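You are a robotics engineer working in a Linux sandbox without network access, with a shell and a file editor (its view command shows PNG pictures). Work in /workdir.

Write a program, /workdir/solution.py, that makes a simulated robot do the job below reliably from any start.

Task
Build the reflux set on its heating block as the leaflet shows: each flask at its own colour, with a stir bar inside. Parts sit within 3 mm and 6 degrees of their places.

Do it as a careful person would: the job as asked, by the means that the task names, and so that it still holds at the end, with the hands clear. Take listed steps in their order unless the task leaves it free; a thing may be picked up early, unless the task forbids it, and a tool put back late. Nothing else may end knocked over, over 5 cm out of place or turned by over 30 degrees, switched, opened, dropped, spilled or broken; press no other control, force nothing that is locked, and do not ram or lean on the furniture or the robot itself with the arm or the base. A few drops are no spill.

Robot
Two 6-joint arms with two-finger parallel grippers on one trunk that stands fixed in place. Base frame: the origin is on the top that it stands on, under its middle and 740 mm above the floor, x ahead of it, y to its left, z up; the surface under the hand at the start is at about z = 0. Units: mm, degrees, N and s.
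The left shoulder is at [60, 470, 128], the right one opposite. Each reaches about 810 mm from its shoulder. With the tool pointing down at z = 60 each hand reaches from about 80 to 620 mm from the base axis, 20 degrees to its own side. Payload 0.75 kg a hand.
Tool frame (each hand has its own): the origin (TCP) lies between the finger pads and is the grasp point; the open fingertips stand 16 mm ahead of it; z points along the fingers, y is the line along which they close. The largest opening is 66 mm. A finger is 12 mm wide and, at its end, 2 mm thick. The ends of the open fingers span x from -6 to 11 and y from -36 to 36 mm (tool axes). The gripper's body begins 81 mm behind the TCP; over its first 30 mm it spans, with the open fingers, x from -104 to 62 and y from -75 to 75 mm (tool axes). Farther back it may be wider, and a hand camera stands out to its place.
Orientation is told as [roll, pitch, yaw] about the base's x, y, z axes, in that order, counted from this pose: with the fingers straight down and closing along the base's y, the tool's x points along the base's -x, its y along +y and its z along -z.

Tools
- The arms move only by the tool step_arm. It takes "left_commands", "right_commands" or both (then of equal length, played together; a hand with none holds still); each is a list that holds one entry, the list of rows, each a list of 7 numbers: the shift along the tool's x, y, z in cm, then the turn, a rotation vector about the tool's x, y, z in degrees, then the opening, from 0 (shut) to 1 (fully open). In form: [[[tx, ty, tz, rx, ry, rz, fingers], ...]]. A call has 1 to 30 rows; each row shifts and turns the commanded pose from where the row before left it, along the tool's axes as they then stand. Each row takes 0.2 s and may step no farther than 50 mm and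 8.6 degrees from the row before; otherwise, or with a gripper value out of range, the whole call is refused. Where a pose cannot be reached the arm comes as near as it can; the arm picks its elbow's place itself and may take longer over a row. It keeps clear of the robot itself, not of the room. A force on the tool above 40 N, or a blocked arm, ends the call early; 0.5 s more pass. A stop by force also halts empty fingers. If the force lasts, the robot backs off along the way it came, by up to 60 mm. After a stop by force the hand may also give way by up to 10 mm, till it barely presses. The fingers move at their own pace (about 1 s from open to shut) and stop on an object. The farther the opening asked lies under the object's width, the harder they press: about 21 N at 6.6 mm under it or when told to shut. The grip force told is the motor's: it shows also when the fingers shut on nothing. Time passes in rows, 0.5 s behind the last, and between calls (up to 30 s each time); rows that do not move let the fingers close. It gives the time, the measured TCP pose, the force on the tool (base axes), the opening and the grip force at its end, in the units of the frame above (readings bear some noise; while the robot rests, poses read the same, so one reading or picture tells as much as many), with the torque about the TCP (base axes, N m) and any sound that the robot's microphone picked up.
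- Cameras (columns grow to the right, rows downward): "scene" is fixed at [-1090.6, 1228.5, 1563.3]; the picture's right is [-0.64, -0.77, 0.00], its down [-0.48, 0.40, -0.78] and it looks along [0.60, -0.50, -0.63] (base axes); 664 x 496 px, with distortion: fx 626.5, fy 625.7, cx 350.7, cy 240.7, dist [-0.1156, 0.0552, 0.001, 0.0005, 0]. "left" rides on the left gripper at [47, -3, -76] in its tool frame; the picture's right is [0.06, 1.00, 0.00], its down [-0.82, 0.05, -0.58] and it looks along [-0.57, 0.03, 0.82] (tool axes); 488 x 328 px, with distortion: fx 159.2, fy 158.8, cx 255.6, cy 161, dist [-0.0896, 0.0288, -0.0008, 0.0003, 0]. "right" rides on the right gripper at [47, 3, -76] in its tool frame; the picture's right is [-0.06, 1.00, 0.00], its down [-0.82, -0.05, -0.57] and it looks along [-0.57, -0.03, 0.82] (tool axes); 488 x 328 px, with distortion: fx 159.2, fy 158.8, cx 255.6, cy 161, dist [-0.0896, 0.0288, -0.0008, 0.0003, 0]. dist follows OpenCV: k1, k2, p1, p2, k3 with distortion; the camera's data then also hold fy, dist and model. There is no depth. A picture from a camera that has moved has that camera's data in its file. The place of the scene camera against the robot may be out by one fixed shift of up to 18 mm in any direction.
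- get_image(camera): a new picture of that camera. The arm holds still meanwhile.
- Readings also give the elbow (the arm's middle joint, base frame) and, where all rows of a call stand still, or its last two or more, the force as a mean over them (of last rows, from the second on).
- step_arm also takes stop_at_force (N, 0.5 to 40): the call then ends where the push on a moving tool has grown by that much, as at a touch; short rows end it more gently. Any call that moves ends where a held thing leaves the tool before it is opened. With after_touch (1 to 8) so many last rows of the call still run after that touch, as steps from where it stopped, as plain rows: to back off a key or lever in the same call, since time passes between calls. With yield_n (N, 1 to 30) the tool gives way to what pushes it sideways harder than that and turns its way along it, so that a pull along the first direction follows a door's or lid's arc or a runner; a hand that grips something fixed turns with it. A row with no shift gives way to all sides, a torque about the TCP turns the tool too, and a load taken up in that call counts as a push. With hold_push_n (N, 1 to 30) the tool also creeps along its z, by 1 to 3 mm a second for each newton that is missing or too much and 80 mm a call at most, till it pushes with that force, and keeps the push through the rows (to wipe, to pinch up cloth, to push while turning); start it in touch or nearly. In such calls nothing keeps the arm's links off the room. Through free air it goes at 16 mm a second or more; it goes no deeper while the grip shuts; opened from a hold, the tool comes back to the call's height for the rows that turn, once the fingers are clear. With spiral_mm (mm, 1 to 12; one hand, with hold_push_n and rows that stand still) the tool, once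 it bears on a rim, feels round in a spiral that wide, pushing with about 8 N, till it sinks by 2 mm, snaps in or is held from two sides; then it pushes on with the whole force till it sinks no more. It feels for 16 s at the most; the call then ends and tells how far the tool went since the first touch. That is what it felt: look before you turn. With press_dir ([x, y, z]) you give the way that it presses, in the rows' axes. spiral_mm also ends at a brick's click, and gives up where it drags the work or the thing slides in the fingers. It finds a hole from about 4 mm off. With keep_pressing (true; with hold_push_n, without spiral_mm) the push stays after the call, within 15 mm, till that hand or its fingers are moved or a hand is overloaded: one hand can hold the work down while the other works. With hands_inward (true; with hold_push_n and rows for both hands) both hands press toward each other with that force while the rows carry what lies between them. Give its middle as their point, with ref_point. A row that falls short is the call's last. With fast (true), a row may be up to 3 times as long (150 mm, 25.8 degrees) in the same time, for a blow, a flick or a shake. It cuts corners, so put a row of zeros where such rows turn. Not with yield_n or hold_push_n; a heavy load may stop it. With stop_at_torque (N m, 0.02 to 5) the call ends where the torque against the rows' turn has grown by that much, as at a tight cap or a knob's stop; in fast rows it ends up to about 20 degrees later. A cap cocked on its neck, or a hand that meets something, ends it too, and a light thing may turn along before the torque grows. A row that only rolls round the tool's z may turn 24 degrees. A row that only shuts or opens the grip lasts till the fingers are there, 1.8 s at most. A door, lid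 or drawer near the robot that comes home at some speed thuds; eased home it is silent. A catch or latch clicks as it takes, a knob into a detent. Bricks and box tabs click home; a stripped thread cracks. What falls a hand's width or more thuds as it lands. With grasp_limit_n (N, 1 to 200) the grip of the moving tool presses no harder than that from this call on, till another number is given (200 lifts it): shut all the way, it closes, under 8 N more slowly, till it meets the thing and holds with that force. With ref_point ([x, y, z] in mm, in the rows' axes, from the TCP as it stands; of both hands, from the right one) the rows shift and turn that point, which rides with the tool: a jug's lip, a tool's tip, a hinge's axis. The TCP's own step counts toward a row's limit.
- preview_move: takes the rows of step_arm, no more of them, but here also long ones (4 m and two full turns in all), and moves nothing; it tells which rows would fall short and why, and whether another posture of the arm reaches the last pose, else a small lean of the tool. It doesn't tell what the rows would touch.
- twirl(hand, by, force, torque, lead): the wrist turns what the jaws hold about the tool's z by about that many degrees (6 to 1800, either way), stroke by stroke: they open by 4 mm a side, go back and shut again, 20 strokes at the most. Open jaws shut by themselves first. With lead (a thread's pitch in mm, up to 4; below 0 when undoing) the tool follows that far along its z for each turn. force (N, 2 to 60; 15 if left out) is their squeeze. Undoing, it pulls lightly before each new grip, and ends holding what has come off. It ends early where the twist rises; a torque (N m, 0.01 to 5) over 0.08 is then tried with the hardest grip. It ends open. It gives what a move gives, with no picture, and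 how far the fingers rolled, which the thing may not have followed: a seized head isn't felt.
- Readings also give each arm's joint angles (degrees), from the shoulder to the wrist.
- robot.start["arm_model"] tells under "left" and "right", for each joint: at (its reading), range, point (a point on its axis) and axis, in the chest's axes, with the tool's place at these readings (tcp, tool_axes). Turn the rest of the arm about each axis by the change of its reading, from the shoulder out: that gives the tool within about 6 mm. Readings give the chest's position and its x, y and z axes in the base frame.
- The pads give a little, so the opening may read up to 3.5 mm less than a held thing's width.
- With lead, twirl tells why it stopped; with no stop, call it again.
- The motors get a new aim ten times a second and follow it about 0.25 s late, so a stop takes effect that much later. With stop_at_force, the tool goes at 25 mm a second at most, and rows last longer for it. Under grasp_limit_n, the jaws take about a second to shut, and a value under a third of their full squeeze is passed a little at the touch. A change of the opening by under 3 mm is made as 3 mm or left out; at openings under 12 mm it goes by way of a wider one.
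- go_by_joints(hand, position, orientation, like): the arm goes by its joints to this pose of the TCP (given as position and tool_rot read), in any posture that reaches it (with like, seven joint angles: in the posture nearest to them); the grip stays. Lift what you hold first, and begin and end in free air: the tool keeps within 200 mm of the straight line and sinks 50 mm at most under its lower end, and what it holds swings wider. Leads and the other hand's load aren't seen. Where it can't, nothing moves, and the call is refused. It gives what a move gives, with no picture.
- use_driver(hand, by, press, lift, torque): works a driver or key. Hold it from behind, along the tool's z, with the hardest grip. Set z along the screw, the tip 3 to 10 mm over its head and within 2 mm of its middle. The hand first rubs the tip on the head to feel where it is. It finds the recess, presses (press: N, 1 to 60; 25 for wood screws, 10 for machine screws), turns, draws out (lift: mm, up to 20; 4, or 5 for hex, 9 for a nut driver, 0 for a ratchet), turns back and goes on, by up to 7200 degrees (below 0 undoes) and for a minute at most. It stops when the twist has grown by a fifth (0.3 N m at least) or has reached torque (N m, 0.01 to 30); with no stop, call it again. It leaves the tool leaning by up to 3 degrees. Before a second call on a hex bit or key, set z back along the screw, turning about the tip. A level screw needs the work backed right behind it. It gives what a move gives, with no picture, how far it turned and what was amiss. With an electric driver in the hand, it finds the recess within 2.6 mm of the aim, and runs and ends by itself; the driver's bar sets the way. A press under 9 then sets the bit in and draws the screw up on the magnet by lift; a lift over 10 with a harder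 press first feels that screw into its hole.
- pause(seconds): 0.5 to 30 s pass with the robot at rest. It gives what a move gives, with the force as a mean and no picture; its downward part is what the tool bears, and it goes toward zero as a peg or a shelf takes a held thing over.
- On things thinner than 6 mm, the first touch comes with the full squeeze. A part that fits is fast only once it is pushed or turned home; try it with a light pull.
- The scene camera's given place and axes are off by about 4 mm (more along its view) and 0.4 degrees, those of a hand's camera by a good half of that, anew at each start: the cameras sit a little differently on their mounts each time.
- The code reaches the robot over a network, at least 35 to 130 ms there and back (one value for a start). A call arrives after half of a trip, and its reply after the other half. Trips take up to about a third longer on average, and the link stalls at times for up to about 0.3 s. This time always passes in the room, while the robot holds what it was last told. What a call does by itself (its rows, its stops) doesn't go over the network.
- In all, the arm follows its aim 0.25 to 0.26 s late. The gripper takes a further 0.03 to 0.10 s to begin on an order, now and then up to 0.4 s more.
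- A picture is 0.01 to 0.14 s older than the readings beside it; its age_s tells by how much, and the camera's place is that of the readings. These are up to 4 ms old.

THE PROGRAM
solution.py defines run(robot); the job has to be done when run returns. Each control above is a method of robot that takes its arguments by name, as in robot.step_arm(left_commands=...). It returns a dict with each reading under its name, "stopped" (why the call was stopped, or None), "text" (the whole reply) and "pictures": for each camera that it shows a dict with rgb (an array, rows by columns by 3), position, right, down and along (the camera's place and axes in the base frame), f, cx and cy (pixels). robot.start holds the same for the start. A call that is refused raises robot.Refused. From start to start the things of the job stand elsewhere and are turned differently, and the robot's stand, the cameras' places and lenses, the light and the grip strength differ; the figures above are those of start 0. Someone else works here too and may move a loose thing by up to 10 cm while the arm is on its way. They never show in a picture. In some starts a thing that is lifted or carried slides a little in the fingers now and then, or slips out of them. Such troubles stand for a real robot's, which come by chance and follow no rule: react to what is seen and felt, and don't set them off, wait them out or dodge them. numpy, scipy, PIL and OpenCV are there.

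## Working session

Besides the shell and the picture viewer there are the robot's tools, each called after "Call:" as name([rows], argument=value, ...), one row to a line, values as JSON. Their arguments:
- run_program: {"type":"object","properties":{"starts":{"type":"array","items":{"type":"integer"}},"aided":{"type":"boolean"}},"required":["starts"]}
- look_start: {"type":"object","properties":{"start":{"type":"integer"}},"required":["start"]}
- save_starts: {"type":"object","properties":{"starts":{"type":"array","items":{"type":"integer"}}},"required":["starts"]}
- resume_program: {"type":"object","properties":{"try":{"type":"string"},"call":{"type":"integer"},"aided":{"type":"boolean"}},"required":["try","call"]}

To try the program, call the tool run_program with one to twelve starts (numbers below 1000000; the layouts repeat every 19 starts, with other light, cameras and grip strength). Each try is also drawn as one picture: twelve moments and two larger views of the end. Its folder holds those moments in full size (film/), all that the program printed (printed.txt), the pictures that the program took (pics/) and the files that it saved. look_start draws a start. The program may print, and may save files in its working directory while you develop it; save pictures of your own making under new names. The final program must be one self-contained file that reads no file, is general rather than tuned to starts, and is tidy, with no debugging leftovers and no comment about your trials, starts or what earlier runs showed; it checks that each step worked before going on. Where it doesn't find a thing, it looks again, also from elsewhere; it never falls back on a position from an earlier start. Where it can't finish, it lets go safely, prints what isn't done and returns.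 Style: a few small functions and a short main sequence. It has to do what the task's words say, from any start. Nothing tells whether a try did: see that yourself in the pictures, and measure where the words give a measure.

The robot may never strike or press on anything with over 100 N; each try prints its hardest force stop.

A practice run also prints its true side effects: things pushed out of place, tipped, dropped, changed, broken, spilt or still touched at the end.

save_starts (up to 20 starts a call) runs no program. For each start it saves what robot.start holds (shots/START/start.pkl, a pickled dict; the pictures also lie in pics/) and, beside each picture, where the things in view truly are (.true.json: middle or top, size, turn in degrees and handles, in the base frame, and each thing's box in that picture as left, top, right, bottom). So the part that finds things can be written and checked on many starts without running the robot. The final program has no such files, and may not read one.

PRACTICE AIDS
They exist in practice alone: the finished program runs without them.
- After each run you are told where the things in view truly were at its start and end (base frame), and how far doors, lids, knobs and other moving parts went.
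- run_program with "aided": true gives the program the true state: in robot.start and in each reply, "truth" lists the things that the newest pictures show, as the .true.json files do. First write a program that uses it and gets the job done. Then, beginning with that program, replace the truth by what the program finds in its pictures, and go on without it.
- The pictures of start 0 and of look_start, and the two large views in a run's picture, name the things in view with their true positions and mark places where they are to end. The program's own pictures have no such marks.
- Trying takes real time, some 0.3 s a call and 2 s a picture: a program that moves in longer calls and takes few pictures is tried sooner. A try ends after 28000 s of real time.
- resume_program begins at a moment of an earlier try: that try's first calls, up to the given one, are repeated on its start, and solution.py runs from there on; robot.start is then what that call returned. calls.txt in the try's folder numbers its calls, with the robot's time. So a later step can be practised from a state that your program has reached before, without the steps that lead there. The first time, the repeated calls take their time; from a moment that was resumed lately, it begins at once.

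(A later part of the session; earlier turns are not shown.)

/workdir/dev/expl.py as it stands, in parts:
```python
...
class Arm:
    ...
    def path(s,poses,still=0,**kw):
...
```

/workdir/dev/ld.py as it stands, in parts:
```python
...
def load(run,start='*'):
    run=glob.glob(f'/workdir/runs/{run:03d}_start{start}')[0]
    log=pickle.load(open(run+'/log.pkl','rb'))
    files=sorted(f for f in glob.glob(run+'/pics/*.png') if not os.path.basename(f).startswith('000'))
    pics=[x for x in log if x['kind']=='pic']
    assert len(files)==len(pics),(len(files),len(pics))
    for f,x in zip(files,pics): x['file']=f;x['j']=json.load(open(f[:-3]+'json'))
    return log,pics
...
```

```bash
cd /workdir; sed -n 1000,1525p solution.py
```

```text
        return self.things() + unseen + arm_solids(other, other.tool) + load

    def park(self, arm):
        if effort(arm.joints, parking(arm)) > 5:
            travel(arm, [parking(arm)], self.solids(arm))

    def go(self, arm, *goals):
        self.park(self.other(arm))
        travel(arm, goals, self.solids(arm))

    def peer(self, arm, point, count=1, earlier=(), **options):
        """Views of a point, from directions unlike one another and unlike those of the earlier views."""
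        self.park(self.other(arm))
        views = []
        for _ in range(count):
            self.go(arm, *viewpoints(arm, point, self.solids(arm), [*earlier, *views], **options))
            views.append(arm.look())
        return views


def sight_block(bench, arm):
    """Views of the block from many sides, with its pose in each."""
    views = []
    for x, y in product((270, 170, 370), (50, -70, 170)):
        with suppress(NoWay):
            views += bench.peer(arm, np.array([x, y, BLOCK_TOP]), ranges=(160, 200), leans=(0, 15))
            frame = find_block(views[-1])
            if frame is not None:
                break
    else:
        raise Failed("the block was not found")
    sightings = [(views[-1], frame)]
    for k in range(16):
        point = at(frame, (0, (-40, 30)[k % 2], BLOCK_TOP))
        with suppress(NoWay):
            views += bench.peer(arm, point, earlier=views, ranges=(120, 150, 190), leans=(-20, 0, 20, 35, 50))
            seen = find_block(views[-1])
            sightings += [] if seen is None else [(views[-1], seen)]
        if len(sightings) == 9:
            return sightings
    raise Failed(f"the {arm.name} camera does not see the block well")


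def survey(bench, arm):
    """Views of the arm's half of the table and of where parts were lost on it; each survey stands a little elsewhere."""
    aside, views = at(spin(Z, 70 * bench.surveys), 25 * X) * (bench.surveys > 1), []
    bench.surveys += 1
    lost = [(part.middle * (1, 1, 0), 4) for part in bench.lost if part.middle[1] * arm.side > -100]
    for point, count in lost + [((x, y * arm.side, 0), 2) for x, y in PATCHES]:
        with suppress(Failed):
            views += bench.peer(arm, aside + point + 20 * Z, count, ranges=(170, 210, 250), leans=(0, 15, 30))
    return views


def take_stock(bench, views):
    """Forgets the loose parts that the views do not show in their places, and finds those that are missing."""
    for part in list(bench.loose):
        others = bench.things(without=part)
        near = best_views(views, part.middle, others)
        if len(near) > 2 and fit(part.kind, part.frame, near, stance_slack(part.frame), others)[1] < part.kind.sure / 2:
            bench.loose.remove(part)
    for kind in filter(bench.missing, COUNTS):
        bench.loose += search(kind, bench.missing(kind), views, bench.things(), bench.sockets)


def restock(bench):
    """Searches the table, twice if need be, for parts that are missing."""
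    for _ in range(2):
        if any(map(bench.missing, COUNTS)):
            take_stock(bench, [view for arm in bench.arms for view in survey(bench, arm)])
    bench.lost = []


def explore(bench):
    """Calibrates the arms on the block and finds everything else on the table."""
    sightings, views = [], []
    for arm in bench.arms:
        sightings += sight_block(bench, arm)
        views += survey(bench, arm)
    bench.block = calibrate(bench.arms, sightings)
    views += [view for view, _ in sightings]
    for view in views:
        view.correct()
    try:
        bench.fixtures, bench.sockets, bench.loose = find_fixtures(views, bench.block)
    except Failed:
        views += [view for arm in bench.arms for view in survey(bench, arm)]
        bench.fixtures, bench.sockets, bench.loose = find_fixtures(views, bench.block)
    take_stock(bench, views)
    restock(bench)


# ---------------------------------------------------------------- choosing a grasp

HEADINGS = np.arange(0, 360, 10)
DETOUR, NEVER = 20, 99  # the costs of having to set a part aside and take it anew, and of what cannot be done
Grasp = namedtuple("Grasp", "cost hold opening tool frame", defaults=[None] * 4)


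def awkwardness(arm, tools, moves, solids, opening):
    """A cost for each tool pose, from how tight it is there and after each (rise, step back)."""
    joints = arm.solve(np.array([shift(Z, rise) @ tools @ shift(Z, -back) for rise, back in moves]))
    costs = strain(joints).max(0)
    gaps = room(arm, joints[:, costs < NEVER], solids, opening).min(0)
    costs[costs < NEVER] += ((12 - gaps).clip(0) / 4) ** 2 + NEVER * (gaps < 1)
    return costs


def placings(arm, grip, width, frame, drop, solids):
    """Tool poses that bring a part, held so, down by drop to a pose, and their costs."""
    tools = frame @ spin(Z, HEADINGS) @ inv(grip)
    return tools, awkwardness(arm, tools, ((0, 0), (0, 20), (0, APPROACH), (20, 0), (drop, 0)), solids, width + 14)


def takings(part, hold):
    """Tool poses that take a hold of a part, the part's pose for each, and costs for slant and for a shallow bite."""
    tilt, (x, y, _) = tilt_of(part.frame), part.frame[:3, 2]
    frames = pose(part.frame[:3, 3]) @ spin(Z, np.degrees(np.arctan2(y, x))) @ spin(Y, tilt)
    frames = frames @ spin(Z, HEADINGS if slant_of(part.frame) < 60 else np.arange(-36, 37, 12))
    if part.kind is BAR and tilt > 60:
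        frames = np.concatenate([frames, frames @ pose(BAR.length * Z, 180 * Y)])
    tools = frames @ hold.tool
    tips = carry(tools, np.array([(x, y * (hold.width / 2 + 4), 16) for x in (-5, 8) for y in (1, -1)]))
    back = (-tips[..., 2].min(1)).clip(0) / (-tools[:, 2, 2]).clip(0.1)
    costs = 1.5 * (hold.bite + back - 12.5).clip(0) ** 2 + NEVER * (hold.bite + back > 17) + 10 * np.abs(tools[:, 2, 1])
    hand = hand_balls(hold.width)
    pinched = (distance(part.solids(), carry(tools, hand[:, :3])) - hand[:, 3]).min(1) < -1.5
    return tools @ shift(Z, -back), frames, costs + NEVER * pinched


def best_grasp(bench, arm, part, seat):
    """The best way to take a part, if possible so that it can be brought straight to its seat."""
    best, others = Grasp(NEVER), bench.things(without=part)
    for hold in part.kind.holds:
        tools, frames, costs = takings(part, hold)
        joints = arm.solve(tools)
        costs += hold.cost + effort(arm.joints, joints) / 200
        hopeful = costs + strain(joints) < best.cost
        if not hopeful.any():
            continue
        tools, frames, costs, joints = tools[hopeful], frames[hopeful], costs[hopeful], joints[hopeful]
        places, placing = placings(arm, inv(hold.tool), hold.width, seat.frame, seat.drop, others)
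        costs += (placing + effort(joints[:, None], arm.solve(places)) / 150).min(1).clip(0, DETOUR)
        for spare, extra in ((26, 0), (14, 0.5), (8, 2)):
            moves = (0, 0), (0, 20), (0, APPROACH), (15, 0), (35, 0)
            total = costs + extra + awkwardness(arm, tools, moves, others, hold.width + spare)
            k = total.argmin()
            if total[k] < best.cost:
                best = Grasp(total[k], hold, hold.width + spare, tools[k], frames[k])
    return best


# ---------------------------------------------------------------- picking

def measure(bench, part, views):
    """Finds a loose part anew in close views, near the place where it was."""
    kind, stance, others = part.kind, part.stance, bench.things(without=part)
    frame, share = fit(kind, part.frame, views, stance_slack(part.frame), others)
    if share < 1.3 * stance.sure:
        again = lock_on(kind, stance, at(part.frame, stance.z * Z), views, others, 16)
        frame, share = max((frame, share), again, key=lambda pair: pair[1])
    if share < stance.sure:
        bench.lose(part)
        raise Failed(f"the {kind.name} is no longer where it was")
    part.frame = frame


def reach_for(bench, arm, part, seat):
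    """Looks at a part closely and brings the open fingers round it. Gives the grasp."""
    kind, others = part.kind, bench.things(without=part)
    arm.opening = OPEN
    sight = {"leans": (35, 50), "ranges": (80, 110, 150)} if slant_of(part.frame) < 30 else {"leans": (-15, 5, 25)}
    views = bench.peer(arm, part.middle, 2, **sight)
    measure(bench, part, views)
    grasp = best_grasp(bench, arm, part, seat)
    if grasp.cost >= NEVER:
        raise Failed(f"the {kind.name} cannot be gripped")
    arm.fingers(grasp.opening)
    bench.go(arm, arm.solve(grasp.tool @ shift(Z, -APPROACH)))
    arm.slide(grasp.tool @ shift(Z, -24))
    last, slack = arm.look(), stance_slack(grasp.frame)
    if fit(kind, grasp.frame, [last], slack, others)[1] < kind.sure / 2:
        raise Failed(f"the {kind.name} is not in front of the fingers")
    part.frame = fit(kind, grasp.frame, views + [last], slack, others)[0]
    tool = part.frame @ inv(grasp.frame) @ grasp.tool
    beyond = 1 if kind is BAR else 0  # a stir bar is only safe in fingertips that have come right down to the table
    arm.close_in(tool, grasp.hold.bite * Z, tool[:3, 2], (14, 6, -beyond))
    if (inv(tool) @ arm.tool)[2, 3] < -0.7 and not arm.pressing:
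        arm.close_in(tool, grasp.hold.bite * Z, tool[:3, 2], (-0.3,))
    if arm.pressing:
        arm.ease()
    return grasp._replace(tool=tool)


def check_hold(arm):
    if arm.gap < SHUT:
        raise Failed(f"the {arm.load.kind.name} has left the fingers")


def measure_grip(arm, views):
    """Finds how the load sits in the fingers, also after it has slid or swung. Gives the share of its edges found.

    The views are placed in the tool's frame; a single one tells little of the load's depth. A stir bar is too short
    to slide far without falling out.
    """
    kind, pads, axis = arm.load.kind, shift(Z, arm.hold.bite), arm.grip[:3, 2]
    fingers = [box(shift(Y, side * (arm.gap / 2 + 6)), (-6, -6, -60), (11, 6, 16)) for side in (1, -1)]
    loose, tight = (3, 0.5, 3, 0.3, 5, 0.3), (1, 0.3, 1, 0.2, 2, 0.2)
    slides = combinations(np.arange(-kind.length // 3, 11, 2), range(-8, 9, 2)).T @ [axis, np.cross(axis, Y)]
    grip, share = fit(kind, arm.grip, views, loose if len(views) > 1 else tight, fingers, pads)
    for widest, count in ((24, 3), (108, 12))[:len(views)]:
        if share < 0.6 and kind is not BAR:
            swung = pads @ spin(Y, np.arange(-widest, widest + 1, 6)) @ inv(pads) @ arm.grip
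            other, found = best_fit(kind, likeliest(kind, swung, slides, views, 1.6)[:count], views, loose, fingers, pads)
            if found > max(0.45, share + 0.15) and (len(views) > 1 or norm((other - grip) @ inv(grip) @ pads[:, 3]) > 7):
                grip, share = other, found
    arm.grip = grip
    return share


def pick(bench, arm, part, seat):
    """Grips a part and lifts it, farther if it slides down in the fingers."""
    grasp = reach_for(bench, arm, part, seat)
    with suppress(Failed):
        arm.fingers(0)
    arm.hold, error = grasp.hold, inv(arm.tool) @ grasp.tool
    if not -4.5 < arm.gap - arm.hold.width < 3:
        arm.fingers(grasp.opening)
        raise Failed(f"the fingers did not get hold of the {part.kind.name}")
    bench.loose.remove(part)
    arm.load, arm.grip = part, pose(error[:3, 3] * (1, 0, 1), turn_of(error) * Y) @ inv(grasp.tool) @ part.frame
    for _ in range(3):
        arm.slide(shift(Z, 35) @ arm.tool, 10)
        check_hold(arm)
        if part.kind is not BAR:
            measure_grip(arm, [arm.look().from_hand()])
        if (arm.tool @ arm.grip - part.frame)[2, 3] > 27:
            break


# ---------------------------------------------------------------- placing

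class Seat:
    """A place in the set: what belongs there, the part that bears it, its foot's point in that part, and its depth."""

    def __init__(self, kind, host, point, depth):
        self.kind, self.host, self.point, self.depth = kind, host, point, depth
        self.drop = depth + 30  # how far above its place a part is held to be looked at

    @property
    def frame(self):
        return pose(at(self.host.frame, self.point))


def upright_at(arm, point):
    """The tool pose that stands the load's foot on a point, with the hand on the side where it is now.

    A stir bar leans a little away from the hand, so that it falls flat in the flask.
    """
    lean = 10 * (arm.load.kind is BAR) * unit(np.cross(Z, arm.tool[:3, 2]))
    return pose(point, lean) @ pose(turn=turn_of(arm.tool @ arm.grip) * Z) @ inv(arm.grip)


def hover(bench, arm, seat):
    """Brings the load over its seat, looking at that from both sides on the way. Gives the views."""
    tools, costs = placings(arm, arm.grip, arm.hold.width, seat.frame, seat.drop, bench.things())
    joints = arm.solve(shift(Z, seat.drop) @ tools)
    costs += effort(arm.joints, joints) / 150
    if costs.min() >= NEVER:
        raise Failed(f"the {seat.kind.name} cannot be brought to its place")
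    best = costs.argmin()
    free = (room(arm, joints, bench.things()) > 8) & (strain(joints) < 2) & (effort(joints, joints[best]) < 45)
    sides = [[k % len(free) for k in range(best + 4 * side, best, -side) if free[k % len(free)]] for side in (1, -1)]
    views = []
    for k in sorted((side[0] for side in sides if side), key=lambda k: effort(arm.joints, joints[k])):
        with suppress(NoWay):
            bench.go(arm, joints[k])
            views.append(arm.look())
    bench.go(arm, *cheapest(joints, costs, NEVER))
    return views + [arm.look()]


def side_view(bench, arm, seat):
    """The other hand's view of the load and its seat, along the line on which the fingers close, if it can get there."""
    helper, seated = bench.other(arm), upright_at(arm, at(seat.frame, 0 * Z))
    solids = bench.solids(helper) + arm_solids(arm, seated) + arm_solids(arm, seated @ shift(Z, -APPROACH))
    goals = viewpoints(helper, at(seat.frame, (seat.depth + 15) * Z), solids, leans=(35, 50, 65), along=arm.tool[:3, 1])
    try:
        travel(helper, goals, solids)
    except Failed:
        return []
    return [helper.look()]


def take_aim(bench, arm, seat, views):
    """Measures the seat in the hand's own views, and the load against it with both cameras. Gives the seat's point."""
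    host, sides = seat.host, side_view(bench, arm, seat)
    views.append(arm.look())
    check_hold(arm)
    others = bench.things(without=host)[len(bench.fixtures):] + Part(seat.kind, arm.tool @ arm.grip).solids()
    frame = fit(host.kind, host.frame, views, (1.5, 1.5, 0.5, 0.2, 0.2, 0.2), others)[0]
    in_hand = [views[-1].from_hand()]
    for side in sides:
        seen = fit(host.kind, frame, [side], (2, 2, 2, 0.1, 0.1, 0.1), others)[0]
        in_hand.append(side.moved(inv(arm.tool) @ frame @ inv(seen)))
    if measure_grip(arm, in_hand) < 0.7 * seat.kind.sure and sides:
        raise Failed(f"it is not clear how the {seat.kind.name} sits in the fingers")
    return at(frame, seat.point)


def insert(bench, arm, seat):
    """Lowers the load into its seat. If it stops on the rim or meets nothing, looks again and tries a little aside."""
    kind, views, planned = seat.kind, hover(bench, arm, seat), arm.grip
    for forward, sideways in ((0, 0), (0, 0), (-1.2, 0), (0, 0), (0, 1.2), (0, -1.2), (1.2, 0), (-2.5, 0), (2.5, 0)):
        target = take_aim(bench, arm, seat, views)
        if norm((arm.grip - planned) @ (0, 0, 60, 1)) + norm((arm.grip - planned)[:3, 3]) > 14:
            views, planned = hover(bench, arm, seat), arm.grip
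            continue
        ahead = unit(np.cross(arm.tool[:3, 1], Z))
        tool = upright_at(arm, target + forward * ahead + sideways * np.cross(Z, ahead))
        arm.slide(shift(Z, seat.depth + 14) @ tool)
        arm.close_in(shift(Z, seat.depth) @ tool, arm.grip[:3, 3], -Z, (10, 6.5, 3.5))
        height = (arm.tool - tool)[2, 3]
        arm.lower(height + (0 if kind is BAR else 8), 8 if kind in FLASKS.values() else 5)
        if -6 < (arm.tool - tool)[2, 3] < max(seat.depth / 3, 2):
            return
        arm.slide(shift(Z, seat.depth + 22) @ tool)
    raise Failed(f"the {kind.name} does not go into its place")


def let_go(bench, arm):
    """Opens the fingers and draws them clear. Gives the part, with the pose in which it was left."""
    part, arm.load = arm.load, None
    part.frame = arm.tool @ arm.grip
    arm.fingers(arm.hold.width + 14)
    back_off(arm, bench.solids(arm) + ([] if part.kind is BAR else part.solids()))
    return part


def free_spot(bench, arm, seat):
    """A tool pose that lays the load, as flat as the hand allows, on a free spot that is handy for its seat."""
    kind, best, things = arm.load.kind, (3 * NEVER, None), bench.things()
    spots = combinations(range(100, 481, 30), range(-400, 431, 30), [15]).T
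    unhandy = (np.abs(norm(spots - shoulder(arm.side), axis=1) - 420) - 120).clip(0)
    unhandy += norm(spots - at(arm.tool, 0 * Z), axis=1) / 12
    spots = spots[np.argsort(unhandy - distance(things, spots).clip(0, 110))]
    touches = [kind.touching(abs(kind.stances[0].tilt + slant)) for slant in (0, -10, 12, -20, 24, -35)]
    for tried, (touch, spot, heading) in enumerate(product(touches, spots[:24:3], range(0, 360, 45))):
        place = pose(spot * (1, 1, 0), heading * Z)
        tools, costs = placings(arm, arm.grip, arm.hold.width, place @ touch, 40, things)
        costs += 10 * np.abs(tools[:, 2, 1]) + effort(arm.joints, arm.solve(tools)) / 150
        if costs.min() < min(NEVER, best[0]):
            onward = min(best_grasp(bench, other, Part(kind, place @ touches[0]), seat).cost for other in bench.arms)
            best = min(best, (costs.min() + onward, tools[costs.argmin()]), key=lambda pair: pair[0])
        if best[0] < 6 + tried / 3:
            break
    if best[1] is None:
        raise Failed(f"there is no free spot for the {kind.name}")
    return best[1]


def set_aside(bench, arm, seat):
    tool = free_spot(bench, arm, seat)
    bench.go(arm, arm.solve(shift(Z, 40) @ tool))
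    arm.slide(shift(Z, 10) @ tool)
    arm.lower(16, 3)
    bench.loose.append(let_go(bench, arm))


# ---------------------------------------------------------------- checking

def shows_bar(bench, arm, flask):
    """Whether a stir bar shows as a dark spot on a flask's floor, seen down the neck from above or a little aslant."""
    rings = carry(spin(Z, np.arange(0, 360, 15)), np.array([(8.8, 0, 68), *((r, 0, 48) for r in (0, 1.5, 3, 4.2))]))
    for aside in ((0, 0), (17, 0), (0, 17), (-17, 0), (0, -17), (14, -14), (14, 14), (-14, 14), (-14, -14)):
        view, = bench.peer(arm, at(flask.frame, (*aside, 68)), leans=(-11.3,), ranges=(50, 75))
        frame, share = fit(flask.kind, flask.frame, [view], (2, 2, 0.3, 0.1, 0.1, 0.1))
        level = view.sample(view.project(carry(frame, rings)))[0].mean(2)
        if share > flask.kind.sure and level[:, 1:].min() < 0.4 * np.median(level[:, 0]):
            return True
    return False


def inspect_bar(bench, arm, seat, part):
    """A stir bar counts as built in if it is seen in the flask, else as lost."""
    if shows_bar(bench, arm, seat.host):
        part.frame = seat.host.frame
        bench.built.append(part)
    else:
        print(f"No stir bar is seen in the {seat.host.kind.name} yet.")
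        bench.lose(part)


def inspect(bench, arm, seat, part):
    """A part counts as built in if views from several sides show it in its seat, else as loose or as lost."""
    kind, others = part.kind, bench.things()
    left, part.frame = part.frame, seat.frame
    bench.loose.append(part)
    views = [arm.look()]
    for _ in range(3):
        views += bench.peer(arm, at(seat.frame, (kind.length - 25) * Z), 2, views, leans=(20, 35, 50))
        frame, share = best_fit(kind, (seat.frame, left), views[-3:], (3, 3, 3, 3, 3, 0.1), others)
        if share >= kind.sure:
            break
    error = (frame - seat.frame)[:3, 3]
    if share < kind.sure or frame[2, 3] - seat.frame[2, 3] > seat.depth + 5:
        part.frame = left
        bench.lose(part)
        raise Failed(f"the {kind.name} is not seen in its place")
    part.frame = frame
    if abs(error[2]) > 3 or norm(error) > 6 or tilt_of(frame) > 6:
        raise Failed(f"the {kind.name} does not sit right")
    bench.loose.remove(part)
    bench.built.append(part)


# ---------------------------------------------------------------- the job

def free_hands(bench, seat):
    """Leaves both hands empty and in free air."""
    for arm in bench.arms:
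        if arm.load and arm.gap < SHUT:
            bench.lose(let_go(bench, arm))
        back_off(arm, bench.things())
    for arm in bench.arms:
        if arm.load:
            set_aside(bench, arm, seat)


def choose(bench, seat):
    """The arm and the part that are handiest for a seat; what has been tried counts against a pair."""
    def cost(choice):
        arm, part = choice
        far = norm(part.middle - shoulder(arm.side))
        return best_grasp(bench, arm, part, seat).cost + 8 * part.tries.count(arm) + far / 1000

    if bench.lost or not any(part.kind is seat.kind for part in bench.loose):
        restock(bench)
    choices = [(arm, part) for arm in bench.arms for part in bench.loose if part.kind is seat.kind]
    if not choices:
        raise Failed(f"no {seat.kind.name} was found")
    arm, part = min(choices, key=cost)
    part.tries.append(arm)
    return arm, part


def bring(bench, seat):
    """Takes a part of the seat's kind and puts it in, or lays it down better. Gives it once it is let go there."""
    arm, part = choose(bench, seat)
    pick(bench, arm, part, seat)
    part.tries.clear()
    if placings(arm, arm.grip, arm.hold.width, seat.frame, seat.drop, bench.things())[1].min() > DETOUR:
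        return set_aside(bench, arm, seat)
    try:
        insert(bench, arm, seat)
    except Failed:
        arm.fingers(0)
        if arm.gap > SHUT or norm(at(arm.tool, arm.grip[:3, 3]) - at(seat.frame, 0 * Z)) > 100:
            raise
    let_go(bench, arm)
    arm.opening = OPEN
    (inspect_bar if seat.kind is BAR else inspect)(bench, arm, seat, part)
    return part


def install(bench, seat):
    """Fills a seat and gives the part. Tries again after a trouble, until the same one has come up four times."""
    troubles = Counter()
    for _ in range(10):
        try:
            free_hands(bench, seat)
            part = bring(bench, seat)
            if part:
                return part
        except Failed as trouble:
            troubles[str(trouble)] += 1
            if troubles[str(trouble)] == 4:
                break
            print(f"Trying again, since {trouble}.")
    free_hands(bench, seat)
    raise Failed(f"a {seat.kind.name} could not be built in")


def add_bars(bench, flasks):
    """Lets a stir bar into each flask. One in which it is not seen only gets a bar that is left after the others."""
    def fill(hosts):
        return [host for host in hosts if install(bench, Seat(BAR, host, 65 * Z, 3)) not in bench.built]

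    doubtful = fill(flasks)
    try:
        fill(fill(doubtful))
    except Failed:
        print("The stir bar that went down the neck cannot be fetched from anywhere else; it may lie hidden in the flask.")


def build(bench):
    block = Part(BLOCK, bench.block)
    flasks = [install(bench, Seat(FLASKS[colour], block, (0, y, WELL_FLOOR), 16)) for colour, y in WELLS.items()]
    add_bars(bench, flasks)
    install(bench, Seat(THERMOMETER, block, (0, PROBE_HOLE, 37), 25))
    condensers = [install(bench, Seat(CONDENSER, host, 48 * Z, 20)) for host in flasks]
    for host in condensers:
        install(bench, Seat(TUBE, host, 101 * Z, 19))


def wind_up(bench):
    """Sets down what a hand still holds, takes the hands away and says what is not done."""
    for arm in bench.arms:
        with suppress(Failed, arm.robot.Refused):
            if arm.load:
                arm.lower(300, 5)
                let_go(bench, arm)
            bench.park(arm)
    left = Counter(COUNTS) - Counter(part.kind for part in bench.built)
    names = ", ".join(f"{count} x {kind.name}" for kind, count in left.items())
    print(f"Not built in: {names}." if left else "The reflux set is built.")


def run(robot):
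    bench = Bench(robot)
    try:
        explore(bench)
        build(bench)
    except (Failed, robot.Refused) as trouble:
        print(f"Stopped, since {trouble}.")
    wind_up(bench)
```

```bash
cd /workdir/dev; cat > neck1.py <<'E'
"all pictures that look down a flask's neck: run start x y"
import sys,glob,json,os,cv2,numpy as np
run,s,x,y=map(int,sys.argv[1:5]);w=np.array([x,y,115.]);T=[]
for f in sorted(glob.glob('/workdir/runs/%03d_start%d/pics/*.json'%(run,s)),key=lambda f:int(os.path.basename(f).split('_')[0])):
    j=json.load(open(f));p=np.array(j['position']);n=int(os.path.basename(f).split('_')[0])
    if 'scene' not in f and 215<p[2]<295 and np.hypot(*(p-w)[:2])<34:
        l=np.array([j['right'],j['down'],j['along']])@(w-j['position']);x=l[:2]/l[2];r=x@x;x=x*(1+j['dist'][0]*r+j['dist'][1]*r*r)*j['f']+(j['cx'],j['cy'])
        t=cv2.resize(cv2.getRectSubPix(cv2.imread(f[:-4]+'png'),(64,64),tuple(map(float,x))),(200,200),interpolation=cv2.INTER_CUBIC);cv2.putText(t,str(n),(2,14),0,.5,(0,255,255));T.append(t)
cv2.imwrite('/tmp/neck1.png',np.hstack(T));print(len(T))
E
python3 neck1.py 33 393 259 130
```

```text
2
```

View /tmp/neck1.png

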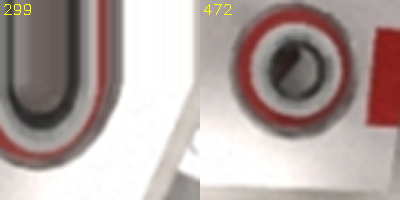

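Call:
run_program(starts=[401,402,403,404,405,406,407,408,409,410,411,412])

```text
start 401: the program ran to its end; ended at 1249 s after 763 calls; force stops 0; side effects: none; picture: runs/034_start401/film.png
truly, at the start (base frame, mm): red-banded flask middle [362.0, 335.0, 34.0], turned -96.0 degrees; short stir bar middle [258.0, 390.0, 18.0], turned -90.0 degrees; air condenser middle [469.0, -59.0, 70.0], turned -111.0 degrees; guard tube middle [212.0, -252.0, 34.0], turned -54.0 degrees; blue-banded flask middle [438.0, 425.0, 34.0], turned -60.0 degrees; short stir bar middle [113.0, 282.0, 4.0], turned -174.0 degrees; air condenser middle [449.0, -110.0, 70.0], turned -111.0 degrees; guard tube middle [475.0, 91.0, 34.0], turned -42.0 degrees; green-banded flask middle [473.0, 174.0, 34.0], turned 73.0 degrees; short stir bar middle [156.0, 120.0, 4.0], turned 110.0 degrees; air condenser middle [429.0, -162.0, 70.0], turned -111.0 degrees; guard tube middle [241.0, -144.0, 34.0], turned 93.0 degrees; dial thermometer middle [381.0, -88.0, 9.0], turned 1.0 degrees; condenser stand middle [449.0, -110.0, 15.0], turned -111.0 degrees; guard tube stand middle [286.0, -241.0, 17.0], turned -84.0 degrees; stir bar stand middle [258.0, 350.0, 7.0], turned -90.0 degrees
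truly, at the end (base frame, mm): air condenser middle [309.0, 45.0, 155.0], turned -91.0 degrees; guard tube middle [309.0, 112.0, 229.0], turned -156.0 degrees; blue-banded flask middle [309.0, 112.0, 81.0], turned -138.0 degrees; air condenser middle [309.0, 112.0, 155.0], turned -115.0 degrees; guard tube middle [307.0, 179.0, 229.0], turned -72.0 degrees; green-banded flask middle [309.0, 45.0, 81.0], turned 42.0 degrees; air condenser middle [307.0, 179.0, 155.0], turned -135.0 degrees; guard tube middle [309.0, 45.0, 229.0], turned 43.0 degrees; dial thermometer middle [308.0, -8.0, 69.0], turned 76.0 degrees; stir bar stand middle [258.0, 351.0, 7.0], turned -90.0 degrees; guard tube stand middle [286.0, -241.0, 17.0], turned -84.0 degrees
The reflux set is built.

start 402: the program ran to its end; ended at 1334 s after 793 calls; force stops 0; side effects: none; picture: runs/034_start402/film.png
truly, at the start (base frame, mm): red-banded flask middle [451.0, 269.0, 34.0], turned -56.0 degrees; air condenser middle [419.0, -150.0, 70.0], turned -121.0 degrees; guard tube middle [352.0, -327.0, 34.0], turned -28.0 degrees; blue-banded flask middle [375.0, 370.0, 34.0], turned -124.0 degrees; short stir bar middle [388.0, 234.0, 4.0], turned -89.0 degrees; air condenser middle [390.0, -197.0, 70.0], turned -121.0 degrees; guard tube middle [240.0, -306.0, 34.0], turned 110.0 degrees; green-banded flask middle [372.0, 300.0, 34.0], turned -74.0 degrees; short stir bar middle [202.0, 231.0, 4.0], turned 25.0 degrees; air condenser middle [362.0, -244.0, 70.0], turned -121.0 degrees; guard tube middle [439.0, -36.0, 34.0], turned 134.0 degrees; dial thermometer middle [198.0, -103.0, 9.0], turned -85.0 degrees; guard tube stand middle [268.0, -190.0,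 17.0], turned -90.0 degrees; condenser stand middle [390.0, -197.0, 15.0], turned -121.0 degrees; stir bar stand middle [258.0, 350.0, 7.0], turned -90.0 degrees; reflux leaflet middle [609.0, 42.0, 133.0], turned -87.0 degrees
truly, at the end (base frame, mm): red-banded flask middle [309.0, 180.0, 81.0], turned -81.0 degrees; air condenser middle [309.0, 113.0, 155.0], turned -27.0 degrees; guard tube middle [309.0, 181.0, 229.0], turned 112.0 degrees; blue-banded flask middle [309.0, 113.0, 81.0], turned 163.0 degrees; air condenser middle [309.0, 45.0, 155.0], turned -129.0 degrees; guard tube middle [309.0, 45.0, 229.0], turned -110.0 degrees; green-banded flask middle [309.0, 45.0, 81.0], turned -152.0 degrees; air condenser middle [309.0, 180.0, 155.0], turned -58.0 degrees; guard tube middle [308.0, 114.0, 229.0], turned 125.0 degrees; dial thermometer middle [308.0, -8.0, 69.0], turned 161.0 degrees; stir bar stand middle [258.0, 350.0, 7.0], turned -90.0 degrees; guard tube stand middle [268.0, -190.0, 17.0], turned -90.0 degrees; condenser stand middle [390.0, -197.0, 15.0], turned -121.0 degrees
The reflux set is built.

start 403: the program ran to its end; ended at 1183 s after 731 calls; force stops 0; side effects: none; picture: runs/034_start403/film.png
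truly, at the start (base frame, mm): red-banded flask middle [438.0, 252.0, 34.0], turned -133.0 degrees; short stir bar middle [273.0, 441.0, 4.0], turned -135.0 degrees; air condenser middle [434.0, -134.0, 70.0], turned -88.0 degrees; guard tube middle [173.0, -282.0, 34.0], turned 162.0 degrees; blue-banded flask middle [375.0, 392.0, 34.0], turned 144.0 degrees; air condenser middle [437.0, -189.0, 70.0], turned -88.0 degrees; green-banded flask middle [360.0, 318.0, 34.0], turned -64.0 degrees; short stir bar middle [295.0, 278.0, 4.0], turned 101.0 degrees; air condenser middle [439.0, -244.0, 70.0], turned -88.0 degrees; guard tube middle [265.0, -65.0, 34.0], turned 43.0 degrees; dial thermometer middle [302.0, -378.0, 9.0], turned -164.0 degrees; guard tube stand middle [330.0, -228.0, 17.0], turned -85.0 degrees; condenser stand middle [437.0, -189.0, 15.0], turned -88.0 degrees; stir bar stand middle [258.0, 350.0, 7.0], turned -90.0 degrees; reflux leaflet middle [644.0, 148.0, 133.0], turned -96.0 degrees
truly, at the end (base frame, mm): red-banded flask middle [308.0, 180.0, 81.0], turned -166.0 degrees; air condenser middle [308.0, 180.0, 155.0], turned 42.0 degrees; guard tube middle [308.0, 180.0, 229.0], turned -96.0 degrees; blue-banded flask middle [309.0, 112.0, 81.0], turned 70.0 degrees; air condenser middle [309.0, 112.0, 155.0], turned -9.0 degrees; guard tube middle [310.0, 112.0, 229.0], turned 158.0 degrees; green-banded flask middle [309.0, 45.0, 81.0], turned -149.0 degrees; air condenser middle [309.0, 45.0, 155.0], turned -91.0 degrees; guard tube middle [309.0, 46.0, 229.0], turned 43.0 degrees; dial thermometer middle [308.0, -7.0, 69.0], turned 135.0 degrees; stir bar stand middle [258.0, 350.0, 7.0], turned -90.0 degrees; guard tube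 stand middle [330.0, -228.0, 17.0], turned -85.0 degrees; condenser stand middle [437.0, -189.0, 15.0], turned -88.0 degrees
The reflux set is built.

start 404: the program ran to its end; ended at 1339 s after 831 calls; force stops 0; side effects: none; picture: runs/034_start404/film.png
truly, at the start (base frame, mm): red-banded flask middle [412.0, 257.0, 34.0], turned 36.0 degrees; short stir bar middle [118.0, 286.0, 4.0], turned 135.0 degrees; air condenser middle [445.0, -66.0, 70.0], turned -95.0 degrees; guard tube middle [408.0, 95.0, 34.0], turned -105.0 degrees; blue-banded flask middle [369.0, 488.0, 34.0], turned 58.0 degrees; short stir bar middle [79.0, 265.0, 4.0], turned -114.0 degrees; air condenser middle [441.0, -121.0, 70.0], turned -95.0 degrees; guard tube middle [172.0, -232.0, 34.0], turned -164.0 degrees; green-banded flask middle [337.0, 269.0, 34.0], turned 151.0 degrees; short stir bar middle [67.0, 184.0, 4.0], turned 142.0 degrees; air condenser middle [437.0, -176.0, 70.0], turned -95.0 degrees; guard tube middle [224.0, -69.0, 34.0], turned -115.0 degrees; dial thermometer middle [304.0, -333.0, 9.0], turned -142.0 degrees; guard tube stand middle [326.0, -193.0, 17.0], turned -102.0 degrees; condenser stand middle [441.0, -121.0, 15.0], turned -95.0 degrees; stir bar stand middle [258.0, 350.0, 7.0], turned -90.0 degrees
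truly, at the end (base frame, mm): red-banded flask middle [309.0, 180.0, 81.0], turned 10.0 degrees; air condenser middle [309.0, 43.0, 155.0], turned -65.0 degrees; guard tube middle [309.0, 43.0, 229.0], turned -83.0 degrees; blue-banded flask middle [309.0, 113.0, 81.0], turned -37.0 degrees; air condenser middle [309.0, 113.0, 155.0], turned -92.0 degrees; guard tube middle [309.0, 181.0, 229.0], turned 108.0 degrees; green-banded flask middle [309.0, 43.0, 81.0], turned 175.0 degrees; air condenser middle [309.0, 181.0, 155.0], turned -121.0 degrees; guard tube middle [309.0, 113.0, 229.0], turned -49.0 degrees; dial thermometer middle [308.0, -8.0, 69.0], turned 134.0 degrees; stir bar stand middle [258.0, 350.0, 7.0], turned -90.0 degrees; guard tube stand middle [326.0, -193.0, 17.0], turned -102.0 degrees
The reflux set is built.

start 405: the program ran to its end; ended at 1248 s after 767 calls; force stops 0; side effects: none; picture: runs/034_start405/film.png
truly, at the start (base frame, mm): red-banded flask middle [325.0, 372.0, 34.0], turned -98.0 degrees; short stir bar middle [216.0, 366.0, 4.0], turned -21.0 degrees; air condenser middle [318.0, -169.0, 70.0], turned -95.0 degrees; guard tube middle [398.0, -279.0, 34.0], turned -104.0 degrees; blue-banded flask middle [366.0, 293.0, 34.0], turned 74.0 degrees; short stir bar middle [117.0, 223.0, 18.0], turned -94.0 degrees; air condenser middle [314.0, -224.0, 70.0], turned -95.0 degrees; guard tube middle [129.0, -322.0, 34.0], turned 139.0 degrees; green-banded flask middle [290.0, 259.0, 34.0], turned 73.0 degrees; short stir bar middle [237.0, 230.0, 4.0], turned -48.0 degrees; air condenser middle [310.0, -279.0, 70.0], turned -95.0 degrees; guard tube middle [343.0, -52.0, 34.0],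 turned 150.0 degrees; dial thermometer middle [401.0, -197.0, 9.0], turned 147.0 degrees; condenser stand middle [314.0, -224.0, 15.0], turned -95.0 degrees; guard tube stand middle [218.0, -240.0, 17.0], turned -90.0 degrees; reflux leaflet middle [529.0, 116.0, 133.0], turned -97.0 degrees
truly, at the end (base frame, mm): red-banded flask middle [259.0, 131.0, 81.0], turned -97.0 degrees; air condenser middle [259.0, 131.0, 155.0], turned -5.0 degrees; guard tube middle [259.0, 131.0, 229.0], turned 21.0 degrees; blue-banded flask middle [259.0, 61.0, 81.0], turned 60.0 degrees; air condenser middle [259.0, 62.0, 155.0], turned -4.0 degrees; guard tube middle [259.0, 62.0, 229.0], turned -138.0 degrees; green-banded flask middle [259.0, -5.0, 81.0], turned 107.0 degrees; air condenser middle [259.0, -5.0, 155.0], turned -126.0 degrees; guard tube middle [259.0, -5.0, 229.0], turned 105.0 degrees; dial thermometer middle [258.0, -58.0, 69.0], turned 101.0 degrees; guard tube stand middle [218.0, -240.0, 17.0], turned -90.0 degrees; condenser stand middle [314.0, -224.0, 15.0], turned -95.0 degrees; stir bar stand middle [117.0, 224.0, 7.0], turned -94.0 degrees
The reflux set is built.

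start 406: the program ran to its end; ended at 1281 s after 814 calls; force stops 0; side effects: none; picture: runs/034_start406/film.png
truly, at the start (base frame, mm): red-banded flask middle [402.0, 303.0, 34.0], turned -85.0 degrees; short stir bar middle [150.0, 351.0, 4.0], turned 23.0 degrees; air condenser middle [362.0, -209.0, 70.0], turned -79.0 degrees; guard tube middle [182.0, -242.0, 34.0], turned -40.0 degrees; blue-banded flask middle [230.0, 397.0, 34.0], turned 96.0 degrees; air condenser middle [373.0, -263.0, 70.0], turned -79.0 degrees; guard tube middle [278.0, -156.0, 34.0], turned 159.0 degrees; green-banded flask middle [414.0, 156.0, 34.0], turned 34.0 degrees; short stir bar middle [412.0, 79.0, 4.0], turned -33.0 degrees; air condenser middle [383.0, -317.0, 70.0], turned -79.0 degrees; guard tube middle [448.0, -223.0, 34.0], turned 163.0 degrees; dial thermometer middle [484.0, -175.0, 9.0], turned -89.0 degrees; condenser stand middle [373.0, -263.0, 15.0], turned -79.0 degrees; guard tube stand middle [268.0, -290.0, 17.0], turned -90.0 degrees; stir bar stand middle [168.0, 214.0, 7.0], turned -72.0 degrees; reflux leaflet middle [617.0, -29.0, 133.0], turned -90.0 degrees
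truly, at the end (base frame, mm): red-banded flask middle [309.0, 81.0, 81.0], turned -99.0 degrees; short stir bar middle [307.0, -48.0, 62.0], turned -100.0 degrees; air condenser middle [309.0, 82.0, 155.0], turned 1.0 degrees; guard tube middle [308.0, 13.0, 229.0], turned 28.0 degrees; blue-banded flask middle [308.0, 13.0, 81.0], turned 126.0 degrees; air condenser middle [307.0, -56.0, 155.0], turned -23.0 degrees; guard tube middle [307.0, -56.0, 229.0], turned 156.0 degrees; green-banded flask middle [307.0, -56.0, 81.0], turned -11.0 degrees; air condenser middle [308.0, 13.0, 155.0], turned -92.0 degrees; guard tube middle [309.0, 81.0, 229.0], turned 175.0 degrees; dial thermometer middle [308.0, -108.0, 69.0], turned 88.0 degrees; guard tube stand middle [268.0, -290.0, 17.0], turned -90.0 degrees; condenser stand middle [372.0, -264.0, 15.0], turned -79.0 degrees; stir bar stand middle [168.0, 215.0, 7.0], turned -72.0 degrees
The reflux set is built.

start 407: the program ran to its end; ended at 1302 s after 758 calls; force stops 0; side effects: none; picture: runs/034_start407/film.png
truly, at the start (base frame, mm): red-banded flask middle [360.0, 284.0, 34.0], turned -63.0 degrees; short stir bar middle [219.0, 329.0, 4.0], turned -176.0 degrees; air condenser middle [258.0, -169.0, 70.0], turned -78.0 degrees; guard tube middle [-38.0, -134.0, 11.0], turned 104.0 degrees; blue-banded flask middle [278.0, 342.0, 34.0], turned -85.0 degrees; short stir bar middle [236.0, 215.0, 4.0], turned -123.0 degrees; air condenser middle [270.0, -223.0, 70.0], turned -78.0 degrees; guard tube middle [339.0, -66.0, 34.0], turned 33.0 degrees; green-banded flask middle [368.0, 90.0, 34.0], turned -119.0 degrees; short stir bar middle [75.0, 198.0, 4.0],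 turned -168.0 degrees; air condenser middle [281.0, -277.0, 70.0], turned -78.0 degrees; guard tube middle [350.0, -166.0, 34.0], turned 2.0 degrees; dial thermometer middle [323.0, -346.0, 9.0], turned -12.0 degrees; condenser stand middle [270.0, -223.0, 15.0], turned -78.0 degrees; reflux leaflet middle [546.0, 1.0, 133.0], turned -86.0 degrees; guard tube stand middle [54.0, -200.0, 17.0], turned -76.0 degrees
truly, at the end (base frame, mm): red-banded flask middle [209.0, 130.0, 81.0], turned -91.0 degrees; air condenser middle [209.0, 130.0, 155.0], turned 5.0 degrees; guard tube middle [208.0, -5.0, 229.0], turned -129.0 degrees; blue-banded flask middle [208.0, 63.0, 81.0], turned 175.0 degrees; air condenser middle [207.0, -5.0, 155.0], turned -21.0 degrees; guard tube middle [208.0, 62.0, 229.0], turned 38.0 degrees; green-banded flask middle [208.0, -5.0, 81.0], turned -146.0 degrees; air condenser middle [208.0, 63.0, 155.0], turned -105.0 degrees; guard tube middle [209.0, 130.0, 229.0], turned -30.0 degrees; dial thermometer middle [208.0, -58.0, 69.0], turned 142.0 degrees; stir bar stand middle [158.0, 300.0, 7.0], turned -90.0 degrees; condenser stand middle [270.0, -223.0, 15.0], turned -78.0 degrees; guard tube stand middle [54.0, -200.0, 17.0], turned -76.0 degrees
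The reflux set is built.

start 408: the program ran to its end; ended at 1200 s after 744 calls; force stops 0; side effects: none; picture: runs/034_start408/film.png
truly, at the start (base frame, mm): red-banded flask middle [322.0, 360.0, 34.0], turned 18.0 degrees; short stir bar middle [251.0, 409.0, 4.0], turned -176.0 degrees; air condenser middle [431.0, -79.0, 70.0], turned -107.0 degrees; guard tube middle [365.0, 75.0, 34.0], turned 107.0 degrees; blue-banded flask middle [440.0, 383.0, 34.0], turned 84.0 degrees; short stir bar middle [298.0, 294.0, 4.0], turned -56.0 degrees; air condenser middle [416.0, -132.0, 70.0], turned -107.0 degrees; green-banded flask middle [360.0, 234.0, 34.0], turned 23.0 degrees; short stir bar middle [301.0, 230.0, 4.0], turned -31.0 degrees; air condenser middle [400.0, -185.0, 70.0], turned -107.0 degrees; guard tube middle [146.0, -140.0, 34.0], turned 62.0 degrees; dial thermometer middle [238.0, -390.0, 8.0], turned -91.0 degrees; condenser stand middle [416.0, -132.0, 15.0], turned -107.0 degrees; stir bar stand middle [208.0, 300.0, 7.0], turned -90.0 degrees; guard tube stand middle [218.0, -240.0, 17.0], turned -90.0 degrees; reflux leaflet middle [607.0, 20.0, 133.0], turned -85.0 degrees
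truly, at the end (base frame, mm): red-banded flask middle [259.0, 130.0, 81.0], turned 28.0 degrees; air condenser middle [258.0, -6.0, 155.0], turned -82.0 degrees; guard tube middle [259.0, 130.0, 229.0], turned 99.0 degrees; blue-banded flask middle [258.0, 62.0, 81.0], turned 0.0 degrees; air condenser middle [258.0, 62.0, 155.0], turned -89.0 degrees; guard tube middle [258.0, -6.0, 229.0], turned -109.0 degrees; green-banded flask middle [259.0, -6.0, 81.0], turned 40.0 degrees; air condenser middle [258.0, 130.0, 155.0], turned -123.0 degrees; guard tube middle [258.0, 62.0, 229.0], turned 100.0 degrees; dial thermometer middle [258.0, -57.0, 69.0], turned 179.0 degrees; stir bar stand middle [208.0, 300.0, 7.0], turned -90.0 degrees; guard tube stand middle [218.0, -240.0, 17.0], turned -90.0 degrees; condenser stand middle [415.0, -132.0, 15.0], turned -107.0 degrees
The reflux set is built.

start 409: the program ran to its end; ended at 1206 s after 753 calls; force stops 0; side effects: none; picture: runs/034_start409/film.png
truly, at the start (base frame, mm): red-banded flask middle [336.0, 317.0, 34.0], turned 175.0 degrees; short stir bar middle [166.0, 190.0, 4.0], turned -47.0 degrees; air condenser middle [369.0, -263.0, 70.0], turned -65.0 degrees; guard tube middle [410.0, 79.0, 34.0], turned -55.0 degrees; blue-banded flask middle [538.0, 321.0, 34.0], turned -145.0 degrees; short stir bar middle [184.0, 314.0, 4.0], turned 37.0 degrees; air condenser middle [392.0, -312.0, 70.0], turned -65.0 degrees; guard tube middle [400.0, -58.0, 34.0], turned -11.0 degrees; green-banded flask middle [505.0, 192.0, 34.0], turned -170.0 degrees; short stir bar middle [419.0, 125.0, 4.0], turned 93.0 degrees; air condenser middle [415.0, -362.0, 70.0], turned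 -65.0 degrees; guard tube middle [67.0, -259.0, 34.0], turned -5.0 degrees; dial thermometer middle [98.0, -115.0, 9.0], turned 2.0 degrees; stir bar stand middle [258.0, 250.0, 7.0], turned -90.0 degrees; guard tube stand middle [140.0, -175.0, 17.0], turned -120.0 degrees; condenser stand middle [392.0, -312.0, 15.0], turned -65.0 degrees
truly, at the end (base frame, mm): red-banded flask middle [307.0, 79.0, 81.0], turned -171.0 degrees; air condenser middle [307.0, 11.0, 155.0], turned 5.0 degrees; guard tube middle [307.0, 80.0, 229.0], turned -51.0 degrees; blue-banded flask middle [307.0, 11.0, 81.0], turned 173.0 degrees; air condenser middle [309.0, -55.0, 155.0], turned -47.0 degrees; guard tube middle [309.0, -55.0, 229.0], turned -4.0 degrees; green-banded flask middle [309.0, -56.0, 81.0], turned 141.0 degrees; air condenser middle [307.0, 80.0, 155.0], turned -91.0 degrees; guard tube middle [307.0, 12.0, 229.0], turned 14.0 degrees; dial thermometer middle [308.0, -108.0, 69.0], turned -152.0 degrees; condenser stand middle [391.0, -313.0, 15.0], turned -65.0 degrees; stir bar stand middle [258.0, 250.0, 7.0], turned -90.0 degrees; guard tube stand middle [140.0, -175.0, 17.0], turned -120.0 degrees
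The reflux set is built.

start 410: the program ran to its end; ended at 1275 s after 756 calls; force stops 0; side effects: none; picture: runs/034_start410/film.png
truly, at the start (base frame, mm): red-banded flask middle [479.0, 283.0, 34.0], turned -118.0 degrees; air condenser middle [374.0, -104.0, 70.0], turned -102.0 degrees; guard tube middle [451.0, 43.0, 34.0], turned 114.0 degrees; blue-banded flask middle [265.0, 486.0, 34.0], turned -55.0 degrees; short stir bar middle [75.0, 272.0, 4.0], turned -16.0 degrees; air condenser middle [362.0, -157.0, 70.0], turned -102.0 degrees; guard tube middle [105.0, -70.0, 11.0], turned 96.0 degrees; green-banded flask middle [407.0, 239.0, 34.0], turned 91.0 degrees; air condenser middle [351.0, -211.0, 70.0], turned -102.0 degrees; guard tube middle [272.0, -307.0, 34.0], turned -23.0 degrees; dial thermometer middle [454.0, -215.0, 8.0], turned 7.0 degrees; condenser stand middle [362.0, -157.0, 15.0], turned -102.0 degrees; guard tube stand middle [168.0, -148.0, 17.0], turned -99.0 degrees; stir bar stand middle [258.0, 350.0, 7.0], turned -90.0 degrees; reflux leaflet middle [633.0, 0.0, 133.0], turned -93.0 degrees
truly, at the end (base frame, mm): red-banded flask middle [307.0, 180.0, 81.0], turned -162.0 degrees; air condenser middle [307.0, 180.0, 155.0], turned 179.0 degrees; guard tube middle [307.0, 180.0, 229.0], turned 85.0 degrees; blue-banded flask middle [307.0, 113.0, 81.0], turned 163.0 degrees; air condenser middle [309.0, 44.0, 155.0], turned -47.0 degrees; guard tube middle [309.0, 44.0, 229.0], turned 8.0 degrees; green-banded flask middle [309.0, 44.0, 81.0], turned 35.0 degrees; air condenser middle [307.0, 113.0, 155.0], turned -125.0 degrees; guard tube middle [307.0, 113.0, 229.0], turned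 86.0 degrees; dial thermometer middle [308.0, -7.0, 69.0], turned 141.0 degrees; stir bar stand middle [258.0, 350.0, 7.0], turned -90.0 degrees; condenser stand middle [362.0, -157.0, 15.0], turned -102.0 degrees; guard tube stand middle [168.0, -148.0, 17.0], turned -99.0 degrees
The reflux set is built.

start 411: the program ran to its end; ended at 1300 s after 814 calls; force stops 0; side effects: none; picture: runs/034_start411/film.png
truly, at the start (base frame, mm): red-banded flask middle [347.0, 339.0, 34.0], turned -97.0 degrees; short stir bar middle [402.0, 435.0, 4.0], turned 117.0 degrees; air condenser middle [393.0, -113.0, 70.0], turned -94.0 degrees; guard tube middle [426.0, -39.0, 34.0], turned -98.0 degrees; blue-banded flask middle [308.0, 513.0, 34.0], turned -42.0 degrees; short stir bar middle [114.0, 305.0, 4.0], turned 50.0 degrees; air condenser middle [389.0, -167.0, 70.0], turned -94.0 degrees; guard tube middle [315.0, -193.0, 34.0], turned 25.0 degrees; green-banded flask middle [426.0, 205.0, 34.0], turned -25.0 degrees; short stir bar middle [99.0, 207.0, 4.0], turned 42.0 degrees; air condenser middle [385.0, -222.0, 70.0], turned -94.0 degrees; guard tube middle [461.0, -144.0, 34.0], turned -62.0 degrees; dial thermometer middle [212.0, -291.0, 39.0], turned 163.0 degrees; condenser stand middle [389.0, -167.0, 15.0], turned -94.0 degrees; guard tube stand middle [163.0, -207.0, 17.0], turned -62.0 degrees; reflux leaflet middle [606.0, 224.0, 133.0], turned -99.0 degrees
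truly, at the end (base frame, mm): red-banded flask middle [308.0, 180.0, 81.0], turned -95.0 degrees; air condenser middle [308.0, 180.0, 155.0], turned 12.0 degrees; guard tube middle [309.0, 43.0, 229.0], turned -89.0 degrees; blue-banded flask middle [308.0, 113.0, 81.0], turned -170.0 degrees; air condenser middle [309.0, 113.0, 155.0], turned -8.0 degrees; guard tube middle [309.0, 180.0, 229.0], turned 158.0 degrees; green-banded flask middle [309.0, 43.0, 81.0], turned -37.0 degrees; air condenser middle [309.0, 44.0, 155.0], turned -104.0 degrees; guard tube middle [308.0, 113.0, 229.0], turned 13.0 degrees; dial thermometer middle [308.0, -8.0, 69.0], turned 117.0 degrees; stir bar stand middle [258.0, 350.0, 7.0], turned -90.0 degrees; guard tube stand middle [163.0, -207.0, 17.0], turned -62.0 degrees; condenser stand middle [389.0, -168.0, 15.0], turned -94.0 degrees; reflux leaflet middle [606.0, 224.0, 133.0], turned -99.0 degrees
Trying again, since the green flask is no longer where it was.
The reflux set is built.

start 412: the program ran to its end; ended at 1294 s after 756 calls; force stops 0; side effects: none; picture: runs/034_start412/film.png
truly, at the start (base frame, mm): red-banded flask middle [338.0, 257.0, 34.0], turned 3.0 degrees; short stir bar middle [381.0, 318.0, 4.0], turned -4.0 degrees; air condenser middle [313.0, -190.0, 70.0], turned -79.0 degrees; guard tube middle [376.0, 15.0, 11.0], turned 88.0 degrees; blue-banded flask middle [317.0, 460.0, 34.0], turned 88.0 degrees; short stir bar middle [304.0, 297.0, 4.0], turned -100.0 degrees; air condenser middle [323.0, -244.0, 70.0], turned -79.0 degrees; guard tube middle [335.0, -90.0, 34.0], turned 175.0 degrees; green-banded flask middle [383.0, 135.0, 34.0], turned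 -115.0 degrees; short stir bar middle [150.0, 152.0, 4.0], turned 162.0 degrees; air condenser middle [334.0, -298.0, 70.0], turned -79.0 degrees; guard tube middle [419.0, -263.0, 34.0], turned -117.0 degrees; dial thermometer middle [61.0, -270.0, 9.0], turned -138.0 degrees; condenser stand middle [323.0, -244.0, 15.0], turned -79.0 degrees; stir bar stand middle [208.0, 300.0, 7.0], turned -90.0 degrees; guard tube stand middle [99.0, -233.0, 17.0], turned -60.0 degrees
truly, at the end (base frame, mm): red-banded flask middle [259.0, 131.0, 81.0], turned 1.0 degrees; air condenser middle [259.0, 131.0, 155.0], turned 15.0 degrees; guard tube middle [257.0, -5.0, 229.0], turned -119.0 degrees; blue-banded flask middle [259.0, 63.0, 81.0], turned -36.0 degrees; air condenser middle [259.0, 63.0, 155.0], turned 17.0 degrees; guard tube middle [259.0, 63.0, 229.0], turned 162.0 degrees; green-banded flask middle [257.0, -5.0, 81.0], turned -154.0 degrees; air condenser middle [257.0, -5.0, 155.0], turned -106.0 degrees; guard tube middle [259.0, 131.0, 229.0], turned -10.0 degrees; dial thermometer middle [258.0, -58.0, 69.0], turned 106.0 degrees; stir bar stand middle [208.0, 300.0, 7.0], turned -90.0 degrees; condenser stand middle [323.0, -244.0, 15.0], turned -79.0 degrees; guard tube stand middle [99.0, -233.0, 17.0], turned -60.0 degrees
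The reflux set is built.
```

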